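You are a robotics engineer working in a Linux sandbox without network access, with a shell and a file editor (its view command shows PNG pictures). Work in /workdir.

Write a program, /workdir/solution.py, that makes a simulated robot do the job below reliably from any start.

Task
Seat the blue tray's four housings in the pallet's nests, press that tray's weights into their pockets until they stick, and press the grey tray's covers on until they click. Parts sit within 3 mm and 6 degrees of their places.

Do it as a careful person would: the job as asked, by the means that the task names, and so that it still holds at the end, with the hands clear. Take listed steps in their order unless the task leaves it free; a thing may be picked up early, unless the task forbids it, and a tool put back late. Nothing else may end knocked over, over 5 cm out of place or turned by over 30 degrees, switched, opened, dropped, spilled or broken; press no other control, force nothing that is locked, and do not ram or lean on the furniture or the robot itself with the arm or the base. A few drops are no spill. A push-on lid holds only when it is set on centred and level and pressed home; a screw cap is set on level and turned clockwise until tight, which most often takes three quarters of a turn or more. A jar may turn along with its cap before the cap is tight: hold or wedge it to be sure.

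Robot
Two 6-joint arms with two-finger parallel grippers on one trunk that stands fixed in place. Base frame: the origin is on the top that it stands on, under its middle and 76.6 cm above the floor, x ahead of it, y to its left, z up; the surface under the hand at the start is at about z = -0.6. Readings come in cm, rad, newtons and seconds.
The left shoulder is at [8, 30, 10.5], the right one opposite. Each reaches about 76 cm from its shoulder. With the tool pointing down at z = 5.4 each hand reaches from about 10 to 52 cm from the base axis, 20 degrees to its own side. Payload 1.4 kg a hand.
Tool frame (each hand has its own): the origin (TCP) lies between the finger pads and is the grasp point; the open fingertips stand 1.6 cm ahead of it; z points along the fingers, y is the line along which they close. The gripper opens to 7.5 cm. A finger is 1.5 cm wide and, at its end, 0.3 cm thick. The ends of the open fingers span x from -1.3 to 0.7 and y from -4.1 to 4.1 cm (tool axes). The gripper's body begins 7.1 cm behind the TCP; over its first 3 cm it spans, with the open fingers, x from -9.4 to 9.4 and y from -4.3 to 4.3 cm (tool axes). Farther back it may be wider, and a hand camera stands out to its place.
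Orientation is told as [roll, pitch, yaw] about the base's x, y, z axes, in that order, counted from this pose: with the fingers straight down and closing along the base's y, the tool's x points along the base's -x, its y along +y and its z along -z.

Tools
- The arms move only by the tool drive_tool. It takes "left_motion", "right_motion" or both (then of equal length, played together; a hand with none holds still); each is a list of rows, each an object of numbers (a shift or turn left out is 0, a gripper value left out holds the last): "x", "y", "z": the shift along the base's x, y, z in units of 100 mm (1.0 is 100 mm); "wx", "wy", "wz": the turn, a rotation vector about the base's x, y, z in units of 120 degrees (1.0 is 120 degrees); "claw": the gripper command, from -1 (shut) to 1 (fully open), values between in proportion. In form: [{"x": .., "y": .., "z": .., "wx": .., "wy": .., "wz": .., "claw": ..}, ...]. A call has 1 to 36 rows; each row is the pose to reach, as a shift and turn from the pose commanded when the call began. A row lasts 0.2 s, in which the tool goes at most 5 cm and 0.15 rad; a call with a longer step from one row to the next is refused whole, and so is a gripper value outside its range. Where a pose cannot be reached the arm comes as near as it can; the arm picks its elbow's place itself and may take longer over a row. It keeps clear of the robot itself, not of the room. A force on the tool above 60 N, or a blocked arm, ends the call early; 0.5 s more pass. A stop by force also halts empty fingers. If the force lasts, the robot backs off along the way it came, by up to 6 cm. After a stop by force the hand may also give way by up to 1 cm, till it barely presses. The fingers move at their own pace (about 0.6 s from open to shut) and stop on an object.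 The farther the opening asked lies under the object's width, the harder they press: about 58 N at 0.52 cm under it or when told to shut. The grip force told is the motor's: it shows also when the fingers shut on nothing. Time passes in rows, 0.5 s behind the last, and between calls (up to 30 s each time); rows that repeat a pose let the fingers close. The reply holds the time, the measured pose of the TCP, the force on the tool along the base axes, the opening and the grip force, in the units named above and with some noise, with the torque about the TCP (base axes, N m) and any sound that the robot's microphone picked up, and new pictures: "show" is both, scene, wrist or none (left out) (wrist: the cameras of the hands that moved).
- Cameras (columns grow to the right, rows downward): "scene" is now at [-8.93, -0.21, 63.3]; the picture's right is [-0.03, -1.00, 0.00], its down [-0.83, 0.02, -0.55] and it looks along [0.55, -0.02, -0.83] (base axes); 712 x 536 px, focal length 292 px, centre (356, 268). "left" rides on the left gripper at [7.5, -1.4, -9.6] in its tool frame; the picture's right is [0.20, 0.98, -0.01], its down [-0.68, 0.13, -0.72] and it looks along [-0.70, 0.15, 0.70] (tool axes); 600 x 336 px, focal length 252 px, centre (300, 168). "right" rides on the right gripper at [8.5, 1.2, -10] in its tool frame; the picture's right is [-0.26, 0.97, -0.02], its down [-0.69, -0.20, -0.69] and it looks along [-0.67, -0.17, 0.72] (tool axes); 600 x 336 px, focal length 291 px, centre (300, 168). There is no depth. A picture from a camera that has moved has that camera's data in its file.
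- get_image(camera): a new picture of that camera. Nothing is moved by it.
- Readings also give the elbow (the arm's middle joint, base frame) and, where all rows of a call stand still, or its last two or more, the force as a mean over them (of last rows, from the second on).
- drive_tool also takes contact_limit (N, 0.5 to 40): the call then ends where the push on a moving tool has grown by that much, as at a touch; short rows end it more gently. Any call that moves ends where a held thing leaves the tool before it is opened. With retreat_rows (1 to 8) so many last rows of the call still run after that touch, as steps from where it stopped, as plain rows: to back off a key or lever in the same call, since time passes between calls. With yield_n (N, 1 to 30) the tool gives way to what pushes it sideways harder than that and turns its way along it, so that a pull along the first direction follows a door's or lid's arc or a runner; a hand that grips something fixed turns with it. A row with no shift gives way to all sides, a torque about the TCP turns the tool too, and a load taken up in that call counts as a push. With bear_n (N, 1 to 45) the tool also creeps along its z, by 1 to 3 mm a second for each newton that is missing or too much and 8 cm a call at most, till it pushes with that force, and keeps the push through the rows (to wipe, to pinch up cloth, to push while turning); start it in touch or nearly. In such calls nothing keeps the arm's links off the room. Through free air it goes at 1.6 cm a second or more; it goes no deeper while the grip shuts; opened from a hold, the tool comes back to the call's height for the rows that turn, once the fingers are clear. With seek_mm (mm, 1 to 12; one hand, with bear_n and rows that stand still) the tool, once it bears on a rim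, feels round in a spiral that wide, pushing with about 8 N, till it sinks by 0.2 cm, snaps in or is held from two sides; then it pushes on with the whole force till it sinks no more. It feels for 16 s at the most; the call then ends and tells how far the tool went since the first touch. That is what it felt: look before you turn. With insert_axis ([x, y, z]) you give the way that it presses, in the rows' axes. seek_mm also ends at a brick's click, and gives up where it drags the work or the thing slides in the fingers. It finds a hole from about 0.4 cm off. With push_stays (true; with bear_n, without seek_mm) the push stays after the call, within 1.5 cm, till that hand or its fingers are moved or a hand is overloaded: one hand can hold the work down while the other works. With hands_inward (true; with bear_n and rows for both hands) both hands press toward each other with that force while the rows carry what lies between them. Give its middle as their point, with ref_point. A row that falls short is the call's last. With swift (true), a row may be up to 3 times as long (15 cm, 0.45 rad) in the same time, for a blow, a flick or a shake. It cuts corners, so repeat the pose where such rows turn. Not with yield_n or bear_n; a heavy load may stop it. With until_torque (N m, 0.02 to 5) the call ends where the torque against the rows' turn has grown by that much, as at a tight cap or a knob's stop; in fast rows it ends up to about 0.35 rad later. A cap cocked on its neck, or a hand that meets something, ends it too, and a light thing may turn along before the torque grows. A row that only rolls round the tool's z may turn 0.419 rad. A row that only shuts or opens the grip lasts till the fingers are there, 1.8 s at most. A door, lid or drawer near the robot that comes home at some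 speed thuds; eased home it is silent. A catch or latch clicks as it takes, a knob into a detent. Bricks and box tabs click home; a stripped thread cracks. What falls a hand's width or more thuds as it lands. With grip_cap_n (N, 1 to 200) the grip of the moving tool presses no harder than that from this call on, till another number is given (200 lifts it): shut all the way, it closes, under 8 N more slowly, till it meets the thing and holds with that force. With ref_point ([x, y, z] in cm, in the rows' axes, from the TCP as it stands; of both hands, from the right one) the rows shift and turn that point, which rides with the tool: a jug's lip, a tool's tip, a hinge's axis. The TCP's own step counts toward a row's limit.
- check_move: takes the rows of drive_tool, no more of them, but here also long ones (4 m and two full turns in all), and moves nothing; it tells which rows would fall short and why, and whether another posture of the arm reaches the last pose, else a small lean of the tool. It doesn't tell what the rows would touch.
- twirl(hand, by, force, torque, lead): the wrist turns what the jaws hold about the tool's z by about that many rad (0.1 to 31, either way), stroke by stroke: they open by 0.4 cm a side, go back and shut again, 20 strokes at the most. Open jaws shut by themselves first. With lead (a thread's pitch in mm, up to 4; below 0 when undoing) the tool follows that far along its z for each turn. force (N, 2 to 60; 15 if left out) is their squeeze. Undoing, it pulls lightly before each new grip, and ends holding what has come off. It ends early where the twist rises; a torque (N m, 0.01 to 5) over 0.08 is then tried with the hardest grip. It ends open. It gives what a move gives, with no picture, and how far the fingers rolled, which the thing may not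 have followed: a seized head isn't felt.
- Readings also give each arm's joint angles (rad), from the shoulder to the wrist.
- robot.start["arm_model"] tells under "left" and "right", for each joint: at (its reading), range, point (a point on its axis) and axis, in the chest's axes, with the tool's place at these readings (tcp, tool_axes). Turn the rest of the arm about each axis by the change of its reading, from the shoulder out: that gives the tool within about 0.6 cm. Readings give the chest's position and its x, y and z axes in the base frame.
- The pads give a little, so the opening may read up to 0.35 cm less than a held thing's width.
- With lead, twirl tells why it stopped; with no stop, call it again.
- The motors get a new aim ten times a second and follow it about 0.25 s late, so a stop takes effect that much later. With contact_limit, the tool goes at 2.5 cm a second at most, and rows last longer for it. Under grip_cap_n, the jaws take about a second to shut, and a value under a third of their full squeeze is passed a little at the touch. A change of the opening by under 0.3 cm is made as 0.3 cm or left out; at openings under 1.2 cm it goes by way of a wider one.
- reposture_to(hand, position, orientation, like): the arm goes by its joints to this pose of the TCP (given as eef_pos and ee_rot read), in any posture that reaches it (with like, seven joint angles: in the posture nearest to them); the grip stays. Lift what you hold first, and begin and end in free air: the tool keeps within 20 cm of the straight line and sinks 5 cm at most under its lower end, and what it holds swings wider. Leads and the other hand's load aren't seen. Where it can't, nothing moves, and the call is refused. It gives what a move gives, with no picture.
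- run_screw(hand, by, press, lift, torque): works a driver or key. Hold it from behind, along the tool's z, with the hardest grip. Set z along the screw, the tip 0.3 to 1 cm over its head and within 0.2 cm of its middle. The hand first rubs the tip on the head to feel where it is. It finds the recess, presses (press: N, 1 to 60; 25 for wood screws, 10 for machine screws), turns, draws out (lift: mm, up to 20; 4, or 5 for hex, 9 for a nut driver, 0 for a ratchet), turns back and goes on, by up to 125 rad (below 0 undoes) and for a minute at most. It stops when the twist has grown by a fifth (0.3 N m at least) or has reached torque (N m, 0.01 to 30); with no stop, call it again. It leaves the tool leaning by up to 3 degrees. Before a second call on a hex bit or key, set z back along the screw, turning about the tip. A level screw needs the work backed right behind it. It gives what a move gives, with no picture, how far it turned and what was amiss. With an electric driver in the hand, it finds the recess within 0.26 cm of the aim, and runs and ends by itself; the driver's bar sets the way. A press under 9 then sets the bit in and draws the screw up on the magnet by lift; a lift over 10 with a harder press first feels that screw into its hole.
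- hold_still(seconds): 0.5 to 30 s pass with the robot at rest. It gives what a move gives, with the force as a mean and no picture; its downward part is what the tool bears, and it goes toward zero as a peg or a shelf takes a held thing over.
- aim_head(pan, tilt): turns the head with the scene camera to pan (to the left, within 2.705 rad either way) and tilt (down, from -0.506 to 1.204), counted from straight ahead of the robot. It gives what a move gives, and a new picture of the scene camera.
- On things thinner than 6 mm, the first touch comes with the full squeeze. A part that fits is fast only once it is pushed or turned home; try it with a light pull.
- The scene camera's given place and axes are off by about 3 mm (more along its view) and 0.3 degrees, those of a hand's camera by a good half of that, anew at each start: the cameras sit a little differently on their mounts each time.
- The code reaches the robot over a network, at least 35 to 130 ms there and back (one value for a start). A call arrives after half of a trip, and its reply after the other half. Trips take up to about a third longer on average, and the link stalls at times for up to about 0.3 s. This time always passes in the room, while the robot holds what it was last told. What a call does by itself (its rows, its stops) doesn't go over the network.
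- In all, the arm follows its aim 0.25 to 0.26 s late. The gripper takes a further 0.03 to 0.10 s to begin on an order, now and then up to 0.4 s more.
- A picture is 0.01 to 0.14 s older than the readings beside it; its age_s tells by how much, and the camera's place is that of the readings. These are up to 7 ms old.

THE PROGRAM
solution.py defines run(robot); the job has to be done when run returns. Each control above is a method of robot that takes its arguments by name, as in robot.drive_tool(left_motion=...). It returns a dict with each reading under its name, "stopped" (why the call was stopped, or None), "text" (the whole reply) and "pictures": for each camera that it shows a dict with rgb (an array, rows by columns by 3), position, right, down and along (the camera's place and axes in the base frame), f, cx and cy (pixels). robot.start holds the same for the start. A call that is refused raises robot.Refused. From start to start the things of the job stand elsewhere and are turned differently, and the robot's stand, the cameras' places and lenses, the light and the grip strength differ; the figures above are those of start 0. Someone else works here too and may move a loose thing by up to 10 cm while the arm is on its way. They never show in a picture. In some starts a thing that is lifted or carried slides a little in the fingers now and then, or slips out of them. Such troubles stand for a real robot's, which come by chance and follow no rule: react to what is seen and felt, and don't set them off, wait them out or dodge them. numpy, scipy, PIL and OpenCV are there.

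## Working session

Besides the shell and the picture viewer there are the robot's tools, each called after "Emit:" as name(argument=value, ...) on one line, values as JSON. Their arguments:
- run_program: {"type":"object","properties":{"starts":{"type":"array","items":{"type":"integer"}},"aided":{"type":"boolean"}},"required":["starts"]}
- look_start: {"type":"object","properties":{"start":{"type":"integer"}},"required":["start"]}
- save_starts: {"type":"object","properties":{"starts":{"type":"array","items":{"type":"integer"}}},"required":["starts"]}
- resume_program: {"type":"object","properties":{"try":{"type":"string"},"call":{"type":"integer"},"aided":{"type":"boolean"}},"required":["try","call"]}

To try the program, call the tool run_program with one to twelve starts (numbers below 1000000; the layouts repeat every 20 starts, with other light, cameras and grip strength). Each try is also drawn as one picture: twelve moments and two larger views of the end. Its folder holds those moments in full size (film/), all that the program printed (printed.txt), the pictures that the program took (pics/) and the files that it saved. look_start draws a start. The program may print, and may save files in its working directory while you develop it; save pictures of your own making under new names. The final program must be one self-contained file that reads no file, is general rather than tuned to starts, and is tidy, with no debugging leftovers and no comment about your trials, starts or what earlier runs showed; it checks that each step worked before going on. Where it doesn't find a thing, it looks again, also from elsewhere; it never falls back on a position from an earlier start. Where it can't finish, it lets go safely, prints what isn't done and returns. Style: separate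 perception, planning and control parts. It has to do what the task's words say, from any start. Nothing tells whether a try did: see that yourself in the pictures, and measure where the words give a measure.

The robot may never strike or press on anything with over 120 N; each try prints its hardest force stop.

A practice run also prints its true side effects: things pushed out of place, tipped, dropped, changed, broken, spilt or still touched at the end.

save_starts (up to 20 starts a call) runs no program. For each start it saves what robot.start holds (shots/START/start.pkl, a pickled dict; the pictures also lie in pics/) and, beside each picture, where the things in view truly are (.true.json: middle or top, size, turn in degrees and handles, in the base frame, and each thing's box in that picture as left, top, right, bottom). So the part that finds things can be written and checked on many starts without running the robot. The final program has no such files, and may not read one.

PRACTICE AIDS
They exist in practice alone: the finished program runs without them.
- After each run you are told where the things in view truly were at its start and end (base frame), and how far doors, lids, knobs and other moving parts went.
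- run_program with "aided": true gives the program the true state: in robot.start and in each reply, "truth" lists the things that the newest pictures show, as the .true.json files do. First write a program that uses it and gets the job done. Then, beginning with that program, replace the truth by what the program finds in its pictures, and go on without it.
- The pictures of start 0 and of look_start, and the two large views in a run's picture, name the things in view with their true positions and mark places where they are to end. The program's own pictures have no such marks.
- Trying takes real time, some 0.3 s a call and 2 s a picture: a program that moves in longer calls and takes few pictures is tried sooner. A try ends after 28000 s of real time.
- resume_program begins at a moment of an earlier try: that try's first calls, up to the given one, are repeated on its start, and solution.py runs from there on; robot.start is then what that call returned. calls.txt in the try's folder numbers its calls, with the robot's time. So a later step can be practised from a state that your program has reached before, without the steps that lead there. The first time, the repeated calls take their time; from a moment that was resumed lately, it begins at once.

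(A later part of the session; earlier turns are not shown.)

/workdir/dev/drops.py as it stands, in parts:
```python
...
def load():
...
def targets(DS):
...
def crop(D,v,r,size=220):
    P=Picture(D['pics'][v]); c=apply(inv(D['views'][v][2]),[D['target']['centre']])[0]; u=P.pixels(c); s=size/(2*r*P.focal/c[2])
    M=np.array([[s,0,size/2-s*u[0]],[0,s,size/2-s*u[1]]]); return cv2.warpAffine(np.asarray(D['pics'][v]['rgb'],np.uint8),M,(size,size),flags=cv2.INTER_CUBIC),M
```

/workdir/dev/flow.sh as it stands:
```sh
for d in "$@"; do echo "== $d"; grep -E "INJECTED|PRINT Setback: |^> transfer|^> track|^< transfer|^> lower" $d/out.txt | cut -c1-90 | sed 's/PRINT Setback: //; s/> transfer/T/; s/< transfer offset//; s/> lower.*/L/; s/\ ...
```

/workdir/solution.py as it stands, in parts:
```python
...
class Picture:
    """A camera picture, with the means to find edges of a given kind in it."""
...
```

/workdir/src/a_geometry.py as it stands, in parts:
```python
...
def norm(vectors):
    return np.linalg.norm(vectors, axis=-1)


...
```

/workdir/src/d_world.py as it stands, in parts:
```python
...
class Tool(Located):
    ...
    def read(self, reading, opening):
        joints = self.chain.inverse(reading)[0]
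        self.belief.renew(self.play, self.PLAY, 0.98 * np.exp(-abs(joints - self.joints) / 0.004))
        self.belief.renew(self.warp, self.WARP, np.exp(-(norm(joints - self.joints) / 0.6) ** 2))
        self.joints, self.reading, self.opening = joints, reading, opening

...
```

View /workdir/v/a.png

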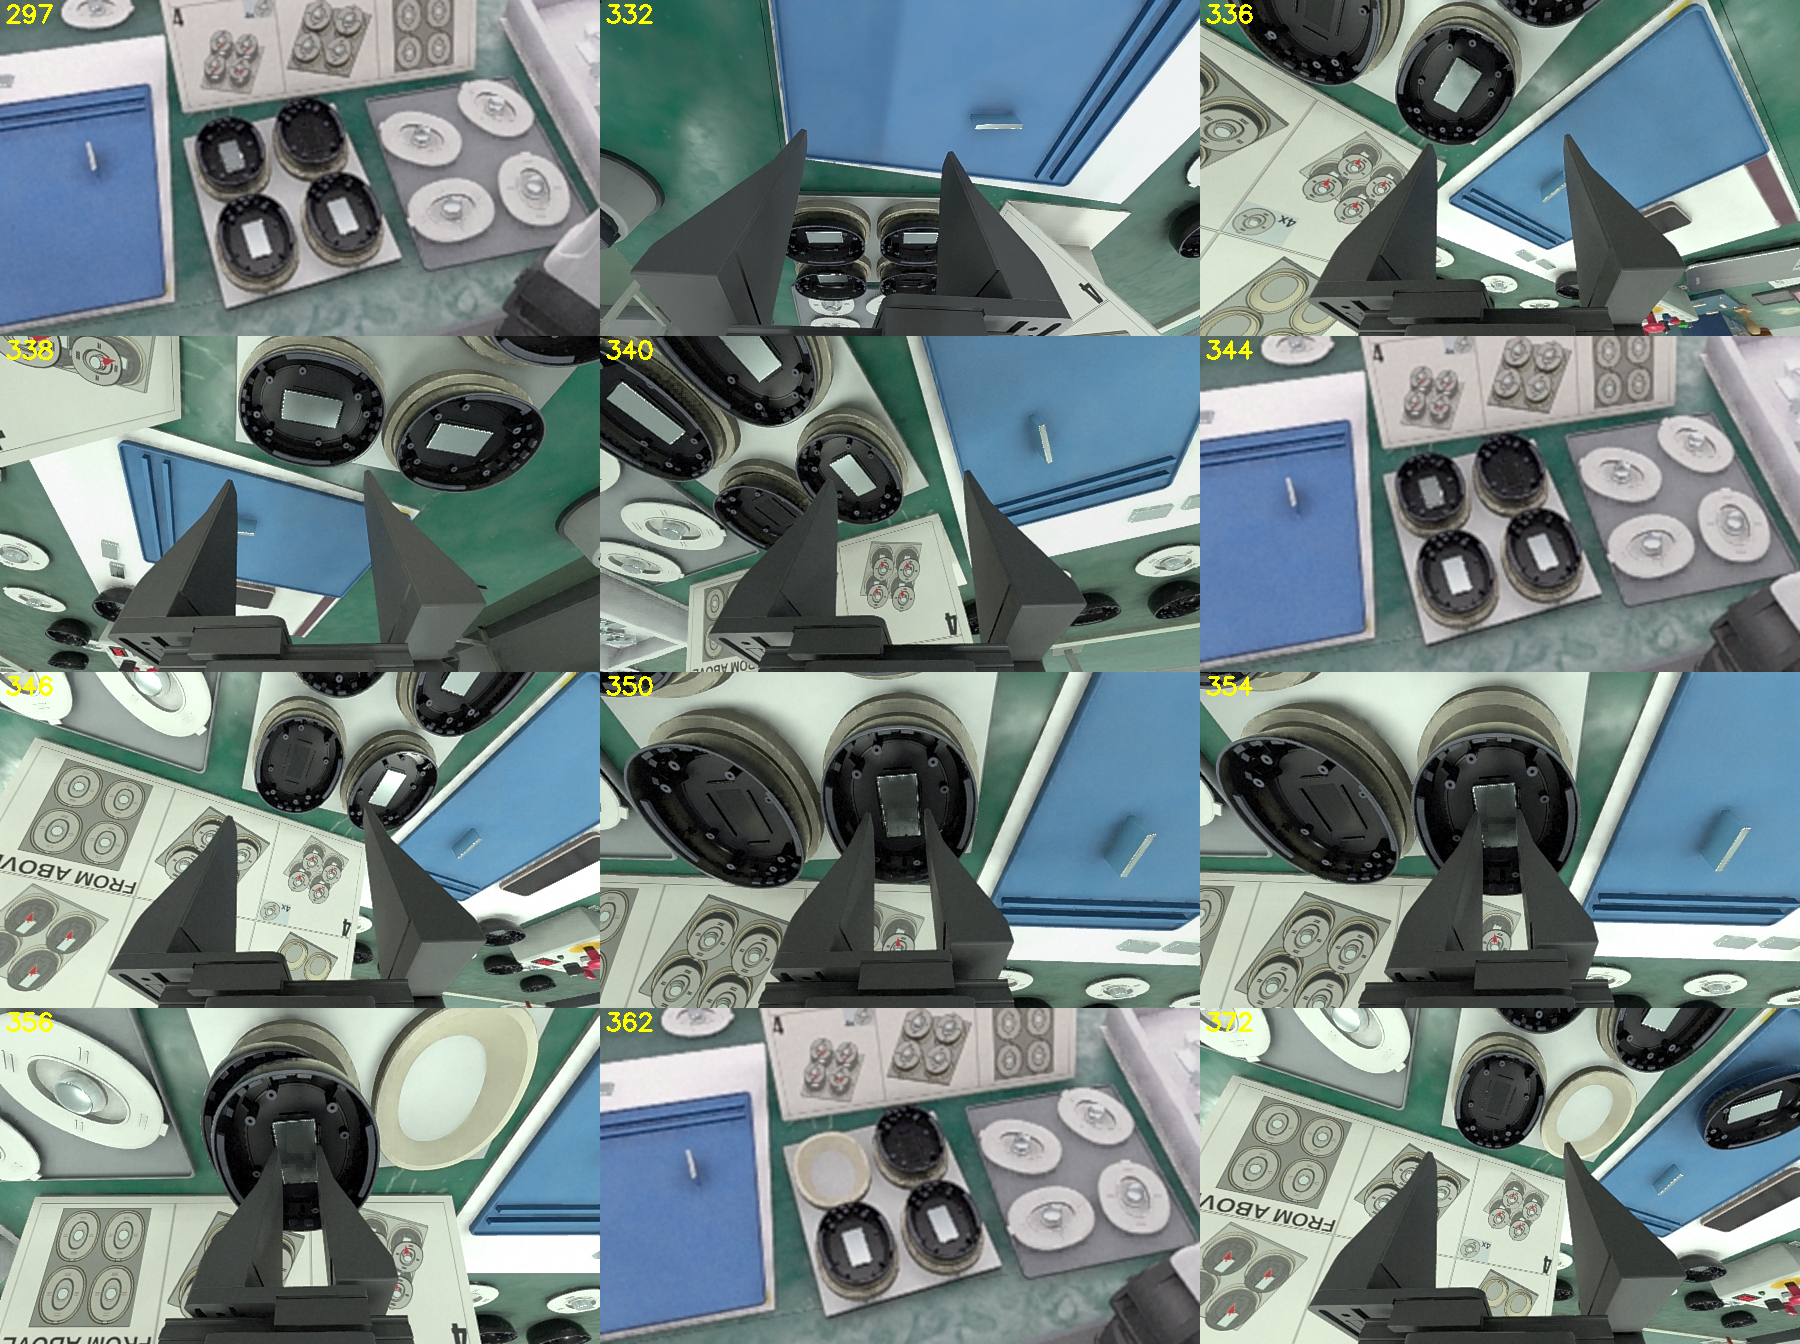

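```bash
cd /workdir && cat dev/drops.py; echo ------; cat dev/hunttest.py; echo ------; cat dev/replay.py; echo -----; cat dev/slips.py; echo ----; cat dev/sum.py; ls -la dev/dropset.pkl; ls runs | sed 's/_start.*//' | uniq -c | tr '\n' ' '; df -h . | tail -1
```

```text
import sys,os,pickle,glob
exec(open('/workdir/solution.py').read())
def load():
    if os.path.exists('/workdir/dev/dropset.pkl'): return pickle.load(open('/workdir/dev/dropset.pkl','rb'))
    out=[]
    for d in sorted(glob.glob('/workdir/runs/*/drops.pkl')):
        L=pickle.load(open(d.replace('drops','log'),'rb')); L=[x for x in L if not isinstance(x[2],str)]
        for k,D in enumerate(pickle.load(open(d,'rb'))):
            D['name']=d.split('/')[-2]+f':{k}'
            D['pics']=[L[n][2]['pictures'][c] for n,c,_,_ in D['views']]
            D['truth']=[L[n][2]['truth'] for n,c,_,_ in D['views']]
            D['first']=next(x[2]['pictures']['scene'] for x in L[1:] if 'scene' in (x[2].get('pictures') or {}))
            out.append(D)
    pickle.dump(out,open('/workdir/dev/dropset.pkl','wb')); return out
def targets(DS):
    known={}
    for i,D in enumerate(DS):
        K=known.setdefault(D['name'].split(':')[0],[]); T={}
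        for tr in D['truth']:
            for x in tr:
                if x['name']==_NM[D['shape']]: T[tuple(np.round(x['centre'],0))]=x
        C=[x for x in T.values() if all(norm((np.array(x['centre'])-origin(p))*FLAT)>1.3 for n,p in D['things'] if n==D['shape']) and all(norm(np.array(x['centre'])-np.array(k['centre']))>.45 for k in K)]
        D['earlier']=list(K); K+=C
        D['target']=min(C or T.values(),key=lambda x:norm((x['centre']-D['last'])*FLAT))
    return DS
def crop(D,v,r,size=220):
    P=Picture(D['pics'][v]); c=apply(inv(D['views'][v][2]),[D['target']['centre']])[0]; u=P.pixels(c); s=size/(2*r*P.focal/c[2])
    M=np.array([[s,0,size/2-s*u[0]],[0,s,size/2-s*u[1]]]); return cv2.warpAffine(np.asarray(D['pics'][v]['rgb'],np.uint8),M,(size,size),flags=cv2.INTER_CUBIC),M
------
exec(open('/workdir/dev/drops.py').read()); exec(open('/workdir/dev/hunt0.py').read())
import time
DS=targets(load()); SH={s.name:s for s in (PALLET,*PARTS)}
ANY=oblong(1,1,-.03,.125,LIGHT+DARK+WARM); ANY.points*=[2.2,1.1,1]; tiles=[]
def own(P):
    c=P.balanced(); l=c.mean(2); s=np.ptp(c,axis=2)
    return {HOUSING:(l<.3)&(s<.07),WEIGHT:(l>.25)&(s<.35*l),COVER:(s<.22*l)&(l>.55)}
for i,D in enumerate(DS):
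    if D['shape'][0] not in sys.argv[1]: continue
    sh=SH[D['shape']]; views=[]; t0=time.time()
    for data,(n,c,lens,bl) in zip(D['pics'],D['views']):
        P=Picture(data); P.blocked=bl; views.append((P,lens,ANY if sh is WEIGHT else (sh.from_afar or sh.outline) if c=='scene' else sh.outline,oval(.75*sh.slices[0][0],.7*sh.slices[0][1],0,count=12).points,own(P)[sh]))
    rng=np.random.default_rng(0); N=100000
    r,a=12*rng.random(N)**.7,rng.uniform(0,2*np.pi,N); z=rng.uniform(sh.foot,sh.foot+5,N)
    poses=frame(np.c_[r*np.cos(a),r*np.sin(a),z]+D['last']*FLAT+origin(D['table']),rot(rng.normal(size=(N,3))*FLAT*16*DEG)@rot(rng.uniform(-1.57,1.57,(N,1))*UP))
    for c in [origin(p) for n,p in D['things'] if n==sh.name]+[np.array(x['centre']) for x in D['earlier'] if norm(np.array(x['centre'])-D['target']['centre'])>1.2]: poses=poses[apart(poses,frame(c))>(1.5 if sh is WEIGHT else 3)]
    T=D['target']; R=list(hunt(views,poses))[:1]; far=3 if sh is WEIGHT else 6
    R+=[x for x in hunt(views,poses[apart(poses,frame(T['centre']))>far]) if apart(x[0],frame(T['centre']))>1.5][:2]
    print(i,f"{time.time()-t0:.0f}s",*[f"| {c:.2f} d{norm((apply(p,[_CEN[sh.name]])[0]-T['centre'])*FLAT):.1f} z{(apply(p,[_CEN[sh.name]])[0]-T['centre'])[2]:.1f} t{tilt_of(p)/DEG:.0f}/{T['tilt']} y{(yaw_of(p)/DEG-T['yaw']+90)%180-90:.0f}" for p,c in R],flush=True)
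    ims=[]
    for v in (0,1):
        im,M=crop(D,v,6 if sh is WEIGHT else 10,200)
        for k,(p,c) in list(enumerate(R[:2]))[::-1]:
            for u in views[v][0].pixels(apply(inv(views[v][1])@p,views[v][2].points))@M[:,:2].T+M[:,2]: cv2.circle(im,tuple(np.round(u).astype(int).tolist()),1,((255,0,0),(255,255,0))[k],-1)
        ims.append(im)
    im=np.hstack(ims); cv2.putText(im,str(i),(4,16),0,.55,(255,0,0),2); tiles.append(im)
while len(tiles)%4: tiles.append(0*im)
cv2.imwrite(f'/workdir/v/{sys.argv[1]}.png',np.vstack([np.hstack(tiles[i:i+4]) for i in range(0,len(tiles),4)])[...,::-1])
------
# puppet replay of a logged run through the current perception
import sys,re,pickle,glob
SRC=''.join(open(f).read() for f in sorted(glob.glob('/workdir/src/*.py')))
for a,b in zip(*[iter(__import__('os').environ.get('SUB','').split('|'))]*2): assert a in SRC,a; SRC=SRC.replace(a,b)
exec(SRC); np.set_printoptions(precision=2,suppress=True,linewidth=220)
FITS=[]; CUR={}
def note(fit,t,n,sup,surp,ch,slack): FITS.append(dict(fit=fit,t=t,npts=n,sup=sup,surp=surp,ch=ch,dev=Fit.dev,held=isinstance(getattr(t,'parent',0),Tool),seated=isinstance(getattr(t,'parent',0),Thing),**CUR))
def replay(d,fast=True,hook=None,upto=1e9):
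    L=pickle.load(open(d+'/log.pkl','rb')); ev={}; sh=None
    for l in open(d+'/out.txt'):
        if l.startswith('> transfer'): sh=dict(H=HOUSING,W=WEIGHT,C=COVER)[l.split()[3][0]]
        m=re.match(r'  #(\d+) t\d+ (\S+)',l)
        if m: ev[int(m[1])]=(m[2],sh)
    class R: start=L[0][2]
    J=Job(R); W=J.world; part=seat=None; last=''; res=[]; pend=None; snapped=False
    for n,(nm,kw,r) in enumerate(L):
        if n>upto: break
        CUR['n']=n
        if nm=='drive_tool':
            arm=J.arms['left' if 'left_motion' in kw else 'right']; last,sh=ev[n]; pose=part and part.pose; arm.read(r)
            if 'snap' in str(r.get('heard')): snapped=True
            if last.endswith('pick.grip') and list(kw.values())[0][0]['claw']==-1:
                part=min(W.all(sh),key=lambda t:apart(t.pose,arm.tool.pose)); snapped=False
                if arm.tool.opening>.1: part.put(arm.tool,part.pose,IN_GRIP[sh])
            if last.endswith('bring.travel'): part.loosen(IN_GRIP[sh]/3)
            if last.endswith(('let_go.grip','let_go.release.grip')):
                seat=min(J.planner.open_seats(sh),key=lambda s:apart(s.pose,pose))
                if apart(seat.pose,pose)>3: part.put(W.table,pose,LET_GO[sh]); continue
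                seat.anchor=seat.anchor@HALF_TURNS[int((inv(seat.pose)@pose)[0,0]<0)]
                if sh is HOUSING: part.put(seat.parent,seat.pose,HOME[sh],True)
                else: part.put(seat.parent,shifted(seat.pose,(origin(pose)-origin(seat.pose))*FLAT),LET_GO[sh]); seat.parent.loosen(JOLT[HOUSING])
                W.pallet.loosen(JOLT[PALLET]); pend=sh is COVER
            if 'press_on.rise' in last or 'press_in.rise' in last: part.loosen(spread(.1,.1,2,2)); pend=True
        elif nm=='get_image':
            c=kw['camera']; cam=W.cameras[c]; cam.take(r['pictures'][c]); CUR['cam']=c
            if 'calibrate' in last and c!='scene': W.measure_fingers(cam)
            seen=W.observe(cam,{part:NUDGED})[0]
            if W.missing and c=='scene': W.search(cam)
            if pend and snapped:
                e=origin(part.pose)-origin(seat.pose); u=unit((origin(cam.pose)-origin(seat.pose))*FLAT)
                res.append((part.shape.name[0]+c[0],n,np.r_[e@u,e@np.cross(UP,u),e[2],seat.offset(part)[2:]]))
                if fast: part.put(seat.parent,seat.pose,HOME[part.shape],True)
                if hook: hook(n,J,cam,seen,r,part)
            elif hook: hook(n,J,cam,seen,r)
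            pend=None
    return J,res
if __name__=='__main__':
    for d in sys.argv[1:]:
        FITS.clear(); J,res=replay(d,upto=305 if d.endswith(('015_start10','015_start14')) else 1e9); print(d)
        for x in res: print('  ',*x)
        for c in('left','right'):
            print('   swell',c,*[f"{s.name[0]}{k[0]} {np.mean(v):.2f}±{np.std(v):.2f}" for s in(PALLET,HOUSING,WEIGHT,COVER) for k in('tray','held','seated') if len(v:=[f['dev'][0] for f in FITS if f['cam']==c and getattr(f['t'],'shape',0) is s and f['sup']>.7 and (f[k] if k!='tray' else not f['held'] and not f['seated'])])>1])
-----
import sys,pickle,numpy as np,re
np.set_printoptions(precision=1,suppress=True,linewidth=200)
for d in sys.argv[1:]:
    if 'left the tool' not in open(d+'/out.txt').read(): continue
    L=pickle.load(open(d+'/log.pkl','rb'))
    for n,(nm,kw,r) in enumerate(L):
        if isinstance(r,dict) and 'left the tool' in str(r.get('stopped')):
            h=list(kw)[0][:-7]; P=lambda T:[x for x in T if x['name'] in('speaker housing','ballast weight','housing cover')]
            b=[x[2] for x in L[:n] if x[2].get('truth')][-1]; a=[x[2] for x in L[n+1:] if x[2].get('truth') and x[0]=='get_image'][0]
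            p0=min(P(b['truth']),key=lambda x:np.linalg.norm(np.array(x['centre'])-L[n-2][2][h+'_eef_pos']))
            old=[y['centre'] for x in L[:n] for y in P(x[2].get('truth') or [])]
            p1=max([x for x in P(a['truth']) if x['name']==p0['name']],key=lambda x:np.linalg.norm(np.array(old)-x['centre'],axis=1).min())
            print(d,n,p0['name'],'from',np.array(p0['centre']),'stop',np.array(r[h+'_eef_pos']),'lies',np.array(p1['centre']),'tilt',p1['tilt'])
----
import sys,re
for d in sys.argv[1:]:
    txt=open(d+'/out.txt').read(); print('==',d,*re.findall(r'fing:\d+/(\S+)',txt))
    for blk in txt.split('> transfer ')[1:]:
        h=blk.split()[:2]; ns=re.findall(r'#(\d+)',blk); g=lambda k:(re.findall(r'< '+k+r' offset \[(.*?)\]',blk) or [''])[-1].split()
        f=lambda v:'%5.2f %5.2f %3.1f %3.1f'%tuple(map(float,v)) if v else ' '*19
        print(h[0][0],f'{h[1]:3}',f'#{ns[0]}+{int(ns[-1])-int(ns[0])}' if ns else '',*[f'|{k[:3]}{f(g(k))}' for k in('lower','let_go') if g(k) and (k=='let_go' or h[1][0]!='H')],'L%d'%blk.count('> lower') if blk.count('> lower')>1 else '','snap'*('heard: snap' in blk),*[x[:32] for x in re.findall(r'PRINT Setback: (?:the |a )?(.*)',blk)][:2],*re.findall(r'heard: (?!snap)(.*)',blk),*re.findall(r'(leant).*to (\d+)',blk)[:1],'STOP'*len(re.findall('stopped',blk,re.I)))
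-rw-r--r-- 1 agent agent 203242186 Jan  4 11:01 dev/dropset.pkl
      1 002       1 003       1 005       2 006       1 007       1 008       1 009       5 010       4 011       2 012       2 013       1 014       4 015       6 016       8 017       1 018       6 019       6 020       4 021       4 022       1 023       1 024       8 025      10 026      12 027 /dev/vda        252G  9.0G   73G  11% /
```

Emit:
run_program(starts=[100279], aided=true)

```text
start 100279: the program ran to its end; ended at 536 s after 406 calls; force stops 0; side effects: none; picture: runs/028_start100279/film.png
truly, at the start (base frame, cm): nest pallet middle [31.4, -10.0, 0.7], turned -88.0 degrees; speaker housing middle [30.2, 11.4, 2.0], turned 152.0 degrees; speaker housing middle [29.7, 22.2, 2.0], turned 42.0 degrees; speaker housing middle [41.9, 11.0, 2.0], turned 49.0 degrees; speaker housing middle [42.5, 21.9, 2.0], turned 26.0 degrees; ballast weight middle [51.4, 6.5, 1.3], turned 154.0 degrees; housing cover middle [35.3, -29.3, 0.7], turned 53.0 degrees; ballast weight middle [51.8, 12.5, 1.3], turned 170.0 degrees; housing cover middle [37.5, -41.1, 0.7], turned 25.0 degrees; ballast weight middle [52.1, 17.0, 1.3], turned -15.0 degrees; housing cover middle [23.7, -28.7, 0.7], turned 95.0 degrees; ballast weight middle [52.8, 22.0, 1.3], turned 168.0 degrees; housing cover middle [23.9, -40.0, 0.7], turned -17.0 degrees; mobile phone middle [43.3, 32.2, 0.3], turned -94.0 degrees; work board middle [45.2, 25.6, -0.4], turned -95.0 degrees; cover tray middle [29.8, -34.7, -0.1], turned -94.0 degrees
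truly, at the end (base frame, cm): nest pallet middle [31.4, -10.0, 0.7], turned -88.0 degrees; speaker housing middle [37.7, -15.1, 2.4], turned -180.0 degrees; speaker housing middle [25.0, -5.0, 2.4], turned 1.0 degrees; speaker housing middle [25.3, -15.4, 2.4], turned 2.0 degrees; speaker housing middle [37.5, -4.6, 2.4], turned 2.0 degrees; housing cover middle [37.7, -4.6, 4.6], turned 3.0 degrees; ballast weight middle [37.7, -15.1, 2.5], turned -179.0 degrees; housing cover middle [37.9, -15.1, 4.6], turned 2.0 degrees; ballast weight middle [25.0, -5.0, 2.5], turned 2.0 degrees; housing cover middle [24.8, -5.0, 4.6], turned 180.0 degrees; housing cover middle [25.5, -15.4, 4.6], turned 2.0 degrees; steel weight middle [22.6, -56.5, 1.0], turned 38.0 degrees; steel weight middle [23.7, -57.5, 1.3], turned 26.0 degrees; steel weight middle [22.3, -59.8, 0.7], turned -4.0 degrees; steel weight middle [27.5, -57.5, 1.4], turned 34.0 degrees; steel weight middle [26.9, -59.7, 2.0], turned -66.0 degrees
truly, parts that move: kitchen scale tare button slides from 0 (shut) to 2 (open) mm: -0 at the start, -0 to -0 on the way, -0 at the end
All housings are seated, with their weights stuck and their covers clicked on.
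real 617 cpu 63
```

```bash
cd /workdir && export OMP_NUM_THREADS=1; sh dev/flow.sh runs/028_start*; grep -c "INJECTED W" runs/*/out.txt | grep -v ':0'; grep -h "slipped" runs/*/out.txt | sort | uniq -c; cat > dev/tilts.py <<'E'
import sys,pickle,glob,numpy as np
for d in sorted(glob.glob('runs/*/log.pkl')):
    o=open(d.replace('log.pkl','out.txt')).read() if glob.glob(d.replace('log.pkl','out.txt')) else ''
    if 'slipped' not in o and not glob.glob(d.replace('log','drops')): continue
    L=pickle.load(open(d,'rb')); S={}
    for n,(nm,kw,r) in enumerate(L):
        if isinstance(r,dict) and nm=='get_image':
            for x in r.get('truth') or []:
                if x['name'] in('speaker housing','ballast weight','housing cover') and x['tilt']>24 and min(np.linalg.norm(np.array(x['centre'])-r[h+'_eef_pos']) for h in('left','right'))>7:
                    S.setdefault((x['name'],x['tilt']//4,*np.round(np.array(x['centre'])/1.5)),(n,x['name'],x['centre'],x['tilt']))
    print(d,*S.values(),sep='\n    ',flush=True)
E
timeout 560 python3 dev/tilts.py
```

```text
== runs/028_start100279

T left H5 [  | L |  [0.05 0.03 0.11 2.54] [ 0.04 -0.02  0.03]
T right H3 [ | L |  [0.04 0.02 0.19 0.05] [0.04 0.02 0.02]
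T left H4 [2 | L |  [0.02 0.03 0.43 0.43] [-0.02 -0.    0.03]
T left H2 [3 | L |  [0.03 0.01 0.12 0.94] [ 0.   -0.03  0.01]
T left W6 [2 | L |  ok
T left W9 [  | L |  [0.19 0.17 2.93 0.92] [ 0.09 -0.16  0.17]
T right W9 [ | L |  ok
T left W7 [3 | L |  ok
T left W8 [2 | L |  [ 0.11 -0.02  0.37  0.41] [-0.08  0.08 -0.02]
T right W8 [ | L |  ok
T right C12  | L |  ok
T right C10  | L |  ok
T right C13  | L |  ok
T right C11  | L |  ok
runs/019_start11/out.txt:1
runs/019_start13/out.txt:2
runs/019_start16/out.txt:3
runs/019_start18/out.txt:2
runs/019_start19/out.txt:1
runs/019_start3/out.txt:3
      6 PRINT Setback: a cover slipped out of the fingers.
     11 PRINT Setback: a housing slipped out of the fingers.
     18 PRINT Setback: a weight slipped out of the fingers.Traceback (most recent call last):
  File "/workdir/dev/tilts.py", line 9, in <module>
    if x['name'] in('speaker housing','ballast weight','housing cover') and x['tilt']>24 and min(np.linalg.norm(np.array(x['centre'])-r[h+'_eef_pos']) for h in('left','right'))>7:
                                                                                             ~~~^^^^^^^^^^^^^^^^^^^^^^^^^^^^^^^^^^^^^^^^^^^^^^^^^^^^^^^^^^^^^^^^^^^^^^^^^^^^^^^^
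  File "/workdir/dev/tilts.py", line 9, in <genexpr>
    if x['name'] in('speaker housing','ballast weight','housing cover') and x['tilt']>24 and min(np.linalg.norm(np.array(x['centre'])-r[h+'_eef_pos']) for h in('left','right'))>7:
                                                                                                                                      ~^^^^^^^^^^^^^^
KeyError: 'left_eef_pos'
```

```bash
cd /workdir && sed -n 255,290p runs/027_start100279/calls.txt | tr '\n' ';'; echo; cat dev/e7.py | head -70; ls runs/*/drops.pkl
```

```text
255 368.7 s drive_tool;256 370.0 s drive_tool;257 371.2 s drive_tool;258 371.3 s get_image;259 373.6 s drive_tool;260 378.4 s drive_tool;261 378.5 s get_image;262 382.8 s drive_tool;263 382.8 s get_image;264 386.2 s drive_tool;265 386.3 s get_image;266 391.3 s drive_tool;267 391.4 s get_image;268 400.1 s drive_tool;269 400.2 s get_image;270 403.5 s drive_tool;271 403.6 s get_image;272 408.6 s drive_tool;273 408.7 s get_image;274 417.2 s drive_tool;275 417.2 s get_image;276 420.8 s drive_tool;277 420.8 s get_image;278 425.9 s drive_tool;279 426.0 s get_image;280 437.6 s drive_tool;281 441.8 s drive_tool;282 441.8 s get_image;283 445.2 s drive_tool;284 445.2 s get_image;285 450.3 s drive_tool;286 450.4 s get_image;287 461.2 s drive_tool;288 465.2 s drive_tool;289 465.3 s get_image;290 468.8 s drive_tool;
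def run(robot):
    sys.stdout=open('out.txt','w',buffering=1); x=X(robot); h='left'; K=Kin(robot.start,h); rng=np.random.default_rng(1); res={}
    def path(poses):
        p0,Ra=x.cmd[h]; rows=[dict(zip(('x','y','z','wx','wy','wz'),map(float,[*(p-p0)/10,*lg(R@Ra.T)/np.radians(120)]))) for p,R in poses]
        x.last=robot.drive_tool(left_motion=rows); x.cmd[h]=poses[-1]; x.log.append((mode,dict(x.last),dict(x.cmd)))
    band=np.array([1,3.5,2,6,7,9])*1e-3
    for trial in range(6):
      P=np.array([rng.uniform(24,36),rng.uniform(0,25),8]); R=ori(rng.uniform(-60,10),rng.uniform(0,10))
      for mode in 'ABCDEFG':
        x.go(h,P+[*rng.uniform(-3,3,2),3],R); x.go(h,P,R,step=1.5); E=[]
        for i in range(8):
            pp,RR=pose(x.last,h); e=P-pp; E.append(np.r_[e,lg(R@RR.T)]); c,Rc=x.cmd[h]
            if i==7: break
            if mode=='A': path([(c+e,Rc)]*2)
            if mode=='B': g=1 if i==0 else .5; path([(c+g*e*k/3,Rc) for k in(1,2,3)])
            if mode=='C': g=0 if i==0 else 1 if i==1 else .7; path([(c+g*e+Z*d,Rc) for d in(.4,.8,.8,.6,.4,.3,.2,.1,0)])
            if mode=='D':
                q=K.ik(pp,RR,joints(x.last,h)); qc=K.ik(c,Rc,q); qt=K.ik(P,R,q); d=qt-q; lag=qc-q
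                qc=np.where((lag*np.sign(d)<.5*band)&(abs(d)>.3*band),qt+np.sign(d)*.5*band,qc+d*.8); path([K.fk(qc)]*2)
            if mode=='E':
                g=0 if i==0 else .8; qc=K.ik(c+g*e,Rc,joints(x.last,h)); path([K.fk(qc+(band+.002)*a) for a in np.repeat([2.5,-2.1,1.8,-1.5,1.25,-1,.8,-.6,.4,0],2)])
            if mode=='F':
                q=K.ik(pp,RR,joints(x.last,h)); qc=K.ik(c,Rc,q); _,_,PP,A=K.fk(q,True); J=np.cross(A,pp-PP).T
                qc[:3]+=np.linalg.solve(J[:,:3],e*[1,1,1 if i<2 else .3])*(1 if i==0 else .8); path([K.fk(qc)]*2)
            if mode=='G': path([(c+e*[.8,.8,0]-.1*Z,Rc)]*2)
        res.setdefault(mode,[]).append(E)
    x.save(); pickle.dump(res,open('res.pkl','wb'))
runs/017_start11/drops.pkl
runs/017_start12/drops.pkl
runs/017_start13/drops.pkl
runs/017_start15/drops.pkl
runs/017_start16/drops.pkl
runs/017_start17/drops.pkl
runs/017_start3/drops.pkl
runs/017_start9/drops.pkl
```

```bash
cd /workdir && export OMP_NUM_THREADS=1; python3 - <<'E'
s=open('dev/tilts.py').read()
s=s.replace("        if isinstance(r,dict) and nm","        if isinstance(r,dict) and 'left_eef_pos' in r: R=r\n        if isinstance(r,dict) and nm").replace("-r[h+","-R[h+")
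open('dev/tilts.py','w').write(s)
E
timeout 560 python3 dev/tilts.py; sed -n 240,262p runs/027_start100279/calls.txt | tr '\n' ';'; cat dev/collect.py
```

```text
runs/016_start14/log.pkl
    (147, 'ballast weight', [54.6, 22.1, 2.8], 90)
runs/016_start2/log.pkl
runs/016_start6/log.pkl
runs/017_start11/log.pkl
runs/017_start12/log.pkl
    (125, 'ballast weight', [44.1, 11.0, 0.7], 133)
    (146, 'ballast weight', [43.9, 16.4, 0.7], 34)
runs/017_start13/log.pkl
runs/017_start15/log.pkl
    (28, 'speaker housing', [28.1, 17.1, 2.5], 41)
runs/017_start16/log.pkl
runs/017_start17/log.pkl
    (108, 'ballast weight', [35.9, 14.7, 0.3], 159)
    (127, 'ballast weight', [35.5, 12.5, 0.5], 173)
    (172, 'ballast weight', [48.3, 11.4, -0.6], 180)
    (209, 'housing cover', [24.7, -11.7, 2.7], 34)
runs/017_start3/log.pkl
    (118, 'ballast weight', [41.1, -11.3, 0.8], 90)
    (155, 'ballast weight', [39.0, -8.5, 0.8], 25)
runs/017_start9/log.pkl
    (130, 'ballast weight', [44.7, 22.7, 0.8], 30)
    (149, 'ballast weight', [44.7, 22.6, 0.7], 27)
    (168, 'ballast weight', [30.1, 2.3, 3.6], 27)
    (243, 'housing cover', [31.7, -6.4, 3.2], 26)
runs/019_start11/log.pkl
runs/019_start13/log.pkl
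    (82, 'speaker housing', [42.9, 18.6, 3.4], 51)
runs/019_start16/log.pkl
    (57, 'speaker housing', [27.1, 19.1, 1.9], 25)
    (161, 'ballast weight', [30.8, 61.3, 1.0], 180)
    (255, 'ballast weight', [32.4, 18.4, -0.3], 172)
    (336, 'ballast weight', [25.5, 9.6, 2.2], 180)
runs/019_start18/log.pkl
runs/019_start19/log.pkl
runs/019_start3/log.pkl
runs/021_start23/log.pkl
runs/022_start30/log.pkl
runs/025_start35/log.pkl
240 345.7 s drive_tool;241 346.6 s drive_tool;242 348.2 s drive_tool;243 349.7 s drive_tool;244 351.1 s drive_tool;245 351.1 s get_image;246 357.3 s drive_tool;247 361.9 s drive_tool;248 362.0 s get_image;249 363.6 s drive_tool;250 364.6 s drive_tool;251 365.6 s drive_tool;252 365.7 s get_image;253 366.7 s drive_tool;254 367.7 s drive_tool;255 368.7 s drive_tool;256 370.0 s drive_tool;257 371.2 s drive_tool;258 371.3 s get_image;259 373.6 s drive_tool;260 378.4 s drive_tool;261 378.5 s get_image;262 382.8 s drive_tool;
# ---- drops parts on purpose and photographs them
def _drop(T,rng):
    arm=T.arm; goal=T.over(4.0); _,*arc,end=T.planner.route(arm.tool,goal,T.planner.safe_height(arm.tool,goal))
    up=in_steps([arm.aim,arc[0]],1.6); way=in_steps(arc,4.5); k=len(up)+int(rng.uniform(.2,1.0)*len(way)); aims=(up+way+[end]*3)[:k+2]
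    moves=np.c_[(origin(np.array(aims))-origin(arm.aim))/10,rotvec(np.array(aims)@inv(arm.aim))/(120*DEG)]
    rows=[dict(zip(("x","y","z","wx","wy","wz"),m.tolist()),claw=-1. if i<k else float((arm.tool.opening+1.5)/3.75-1)) for i,m in enumerate(moves)]
    arm.read(arm.robot.drive_tool(**{arm.hand+'_motion':rows})); arm.aim=aims[-1]
    T.part.put(T.world.table,shifted(T.part.pose,origin(aims[k])-origin(aims[-1])),ASTRAY); T.world.lose(T.part)
def _assemble(self):
    W,P=self.world,self.planner; rng=np.random.default_rng(int(abs(origin(W.pallet.pose)[0])*1000)); out=[]
    plan=[(HOUSING,0)]*4+[(WEIGHT,1)]*4+[(COVER,1)]*4 if rng.random()<PLAN else [(HOUSING,0)]*int(rng.integers(0,3))+[(HOUSING,1)]*4
    for sh,drop in plan:
        parts=[p for p in P.loose_parts() if p.shape is sh]
        if not parts: continue
        seats=P.open_seats(HOUSING) if sh is HOUSING else [Seat(h,frame(SEAT_HEIGHT[sh]*UP)) for h in W.all(HOUSING)]
        try:
            m=P.first_move(sh,parts,[seats[rng.integers(len(seats))]] if drop else seats)
            if not m: continue
            T=Transfer(self.use(m[0]),m[1],m[2]); T.pick()
            if not drop: T.place(); continue
            _drop(T,rng); last=W.missing.pop(T.part); views=[]
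            for turn in(0,70,-70):
                T.arm.face(last*FLAT+origin(W.table.pose)+3*UP,25,turn); T.arm.look({}); views.append((_S.n,T.arm.hand,T.arm.camera.pose,T.arm.camera.picture.blocked))
            T.arm.park(NEAR_BERTH); c=W.cameras['scene']; c.take(self.robot.get_image(camera='scene')['pictures']['scene']); W.observe(c,{}); views.append((_S.n,'scene',c.pose,c.picture.blocked))
            out.append(dict(shape=sh.name,last=last,views=views,things=[(t.shape.name,t.pose) for t in W.things],table=W.table.pose,leaflet=P.leaflet,mean=W.belief.mean.copy())); _pk.dump(out,open('drops.pkl','wb'))
        except Setback as e:
            print('Setback',e)
            for a in self.arms.values(): self.put_down(a)
Job.assemble=_assemble
```

```bash
cd /workdir && cat dev/x_play.py | head -40; ls runs/023* runs/024* runs/018* runs/014*; tail -n 25 runs/024*/solution.py | cut -c1-260; export OMP_NUM_THREADS=1; python3 - <<'E'
exec(open('/workdir/dev/drops.py').read())
DS=targets(load()); ims=[]
for i,D in enumerate(DS):
    if D['shape']=='weight' and 40<D['target']['tilt']<140:
        print(i,D['name'],D['target']); ims.append(np.hstack([crop(D,v,7,300)[0] for v in range(4)]))
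L=pickle.load(open('runs/016_start14/log.pkl','rb')); row=[]
for n in range(146,165):
    if L[n][0]=='get_image' and len(row)<4:
        data=list(L[n][2]['pictures'].values())[0]; D=dict(pics=[data],views=[(0,0,Picture(data).told)],target=dict(centre=[54.6,22.1,2.8])); row.append(crop(D,0,7,300)[0])
ims.append(np.hstack(row)); cv2.imwrite('v/a.png',np.vstack(ims)[...,::-1])
print([ (n,L[n][0]) for n in range(142,150)], len(DS), sum(D['shape']=='weight' for D in DS))
E
```

```text
import pickle
FD=np.diag([-1.,1,-1])
def run(robot):
    h='left'; ch=Chain(robot.start,h); log=[]
    rd=lambda r:frame(r[h+'_eef_pos'],Rotation.from_euler('xyz',r[h+'_ee_rot']).as_matrix()@FD)
    S=dict(aim=rd(robot.start))
    def go(P,tag):
        P=np.array(P); M=np.c_[(origin(P)-origin(S['aim']))/10,rotvec(P@inv(S['aim']))/(120*DEG)]
        r=robot.drive_tool(left_motion=[dict(zip(('x','y','z','wx','wy','wz'),m.tolist())) for m in M]); S['aim']=P[-1]
        if r['stopped'] or 'out of reach' in r['text']: print(tag,r['stopped'])
        log.append((tag,P[-1],rd(r),np.array(r[h+'_joint angles'])[ch.JOINTS],r[h+'_contact_force']))
    def far(G):
        a=S['aim']; s=np.linspace(0,1,13)[1:,None]; go(list(frame(origin(a)+s*(origin(G)-origin(a)),rot(s*rotvec(G@inv(a)))@a[:3,:3]))+[G],'far')
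    for name,G in (('pallet',frame([30,2,10],rot([0,0,-.8])@FD)),('far',frame([53,28,8],rot([0,-.17,0])@FD))):
        far(G); q0=ch.inverse(G)[0]
        for roll in (0,.05):
            for k in list(range(1,8))+list(range(6,-8,-1))+list(range(-6,6)):
                q=q0+k*np.array([.0008,.0015,.002,0,0,0])*[1,1,-1,1,1,1]
                go(ch.forward(np.array([q+[0,0,0,0,0,roll],q,q]))[0],(name,roll))
    pickle.dump((dict(robot.start),log),open('x.pkl','wb'))
runs/014_start7:
calls.txt
film
film.png
pics
printed.txt
solution.py
x.pkl

runs/018_start11:
calls.txt
film
film.png
pics
printed.txt
self.pkl
solution.py

runs/023_start30:
calls.txt
film
film.png
printed.txt
solution.py

runs/024_start30:
calls.txt
film
film.png
printed.txt
solution.py
    try:
        _S.job=Job(_Robot(robot)); _S.job.run()
    except BaseException: _w(_tb.format_exc()); raise
    finally:
        print('real',round(_time.time()-t0),'cpu',round(_time.process_time()-c0))
        if _S.save: _pk.dump(_S.log,open('log.pkl','wb'))

def run(robot):
    import pickle
    st=pickle.load(open('/workdir/dev/st30.pkl','rb')); now=robot.start
    class R:
        start=st; Refused=robot.Refused; drive_tool=staticmethod(robot.drive_tool)
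    W=World(st); arm=Arm(R,'right',W,Planner(W)); arm.read(now); arm.aim=arm.wanted=arm.tool.reading
    # the commanded pose at that moment
    L=pickle.load(open('/workdir/dev/aim30.pkl','rb')); arm.aim=L
    start=arm.tool.reading; side=np.zeros(3)
    for k in range(16):
        goal=shifted(start,min(0.2+0.025*k,.45)*rot(k*60*DEG*UP)[:,0])
        err=(origin(goal)-origin(arm.tool.reading))*FLAT
        arm.wanted=goal
        arm.push([6*unit(err)-9*UP]*2)
        print(k,origin(goal)-origin(start),origin(arm.tool.reading)-origin(start),arm.force)
        if (origin(arm.tool.reading)-origin(start))[2]<-.35: break
    print(arm.press_home(),origin(arm.tool.reading)-origin(start))

6 017_start12:2 {'name': 'ballast weight', 'centre': [44.1, 11.0, 0.7], 'size': [4.4, 2.2, 0.5], 'yaw': -92.0, 'tilt': 133, 'foot_top_z': [-0.3, 1.6]}
33 017_start3:0 {'name': 'ballast weight', 'centre': [41.1, -11.3, 0.8], 'size': [4.4, 2.2, 0.5], 'yaw': 168.0, 'tilt': 90, 'foot_top_z': [-0.3, 1.9]}
[(142, 'drive_tool'), (143, 'drive_tool'), (144, 'drive_tool'), (145, 'drive_tool'), (146, 'drive_tool'), (147, 'get_image'), (148, 'drive_tool'), (149, 'drive_tool')] 49 23
```

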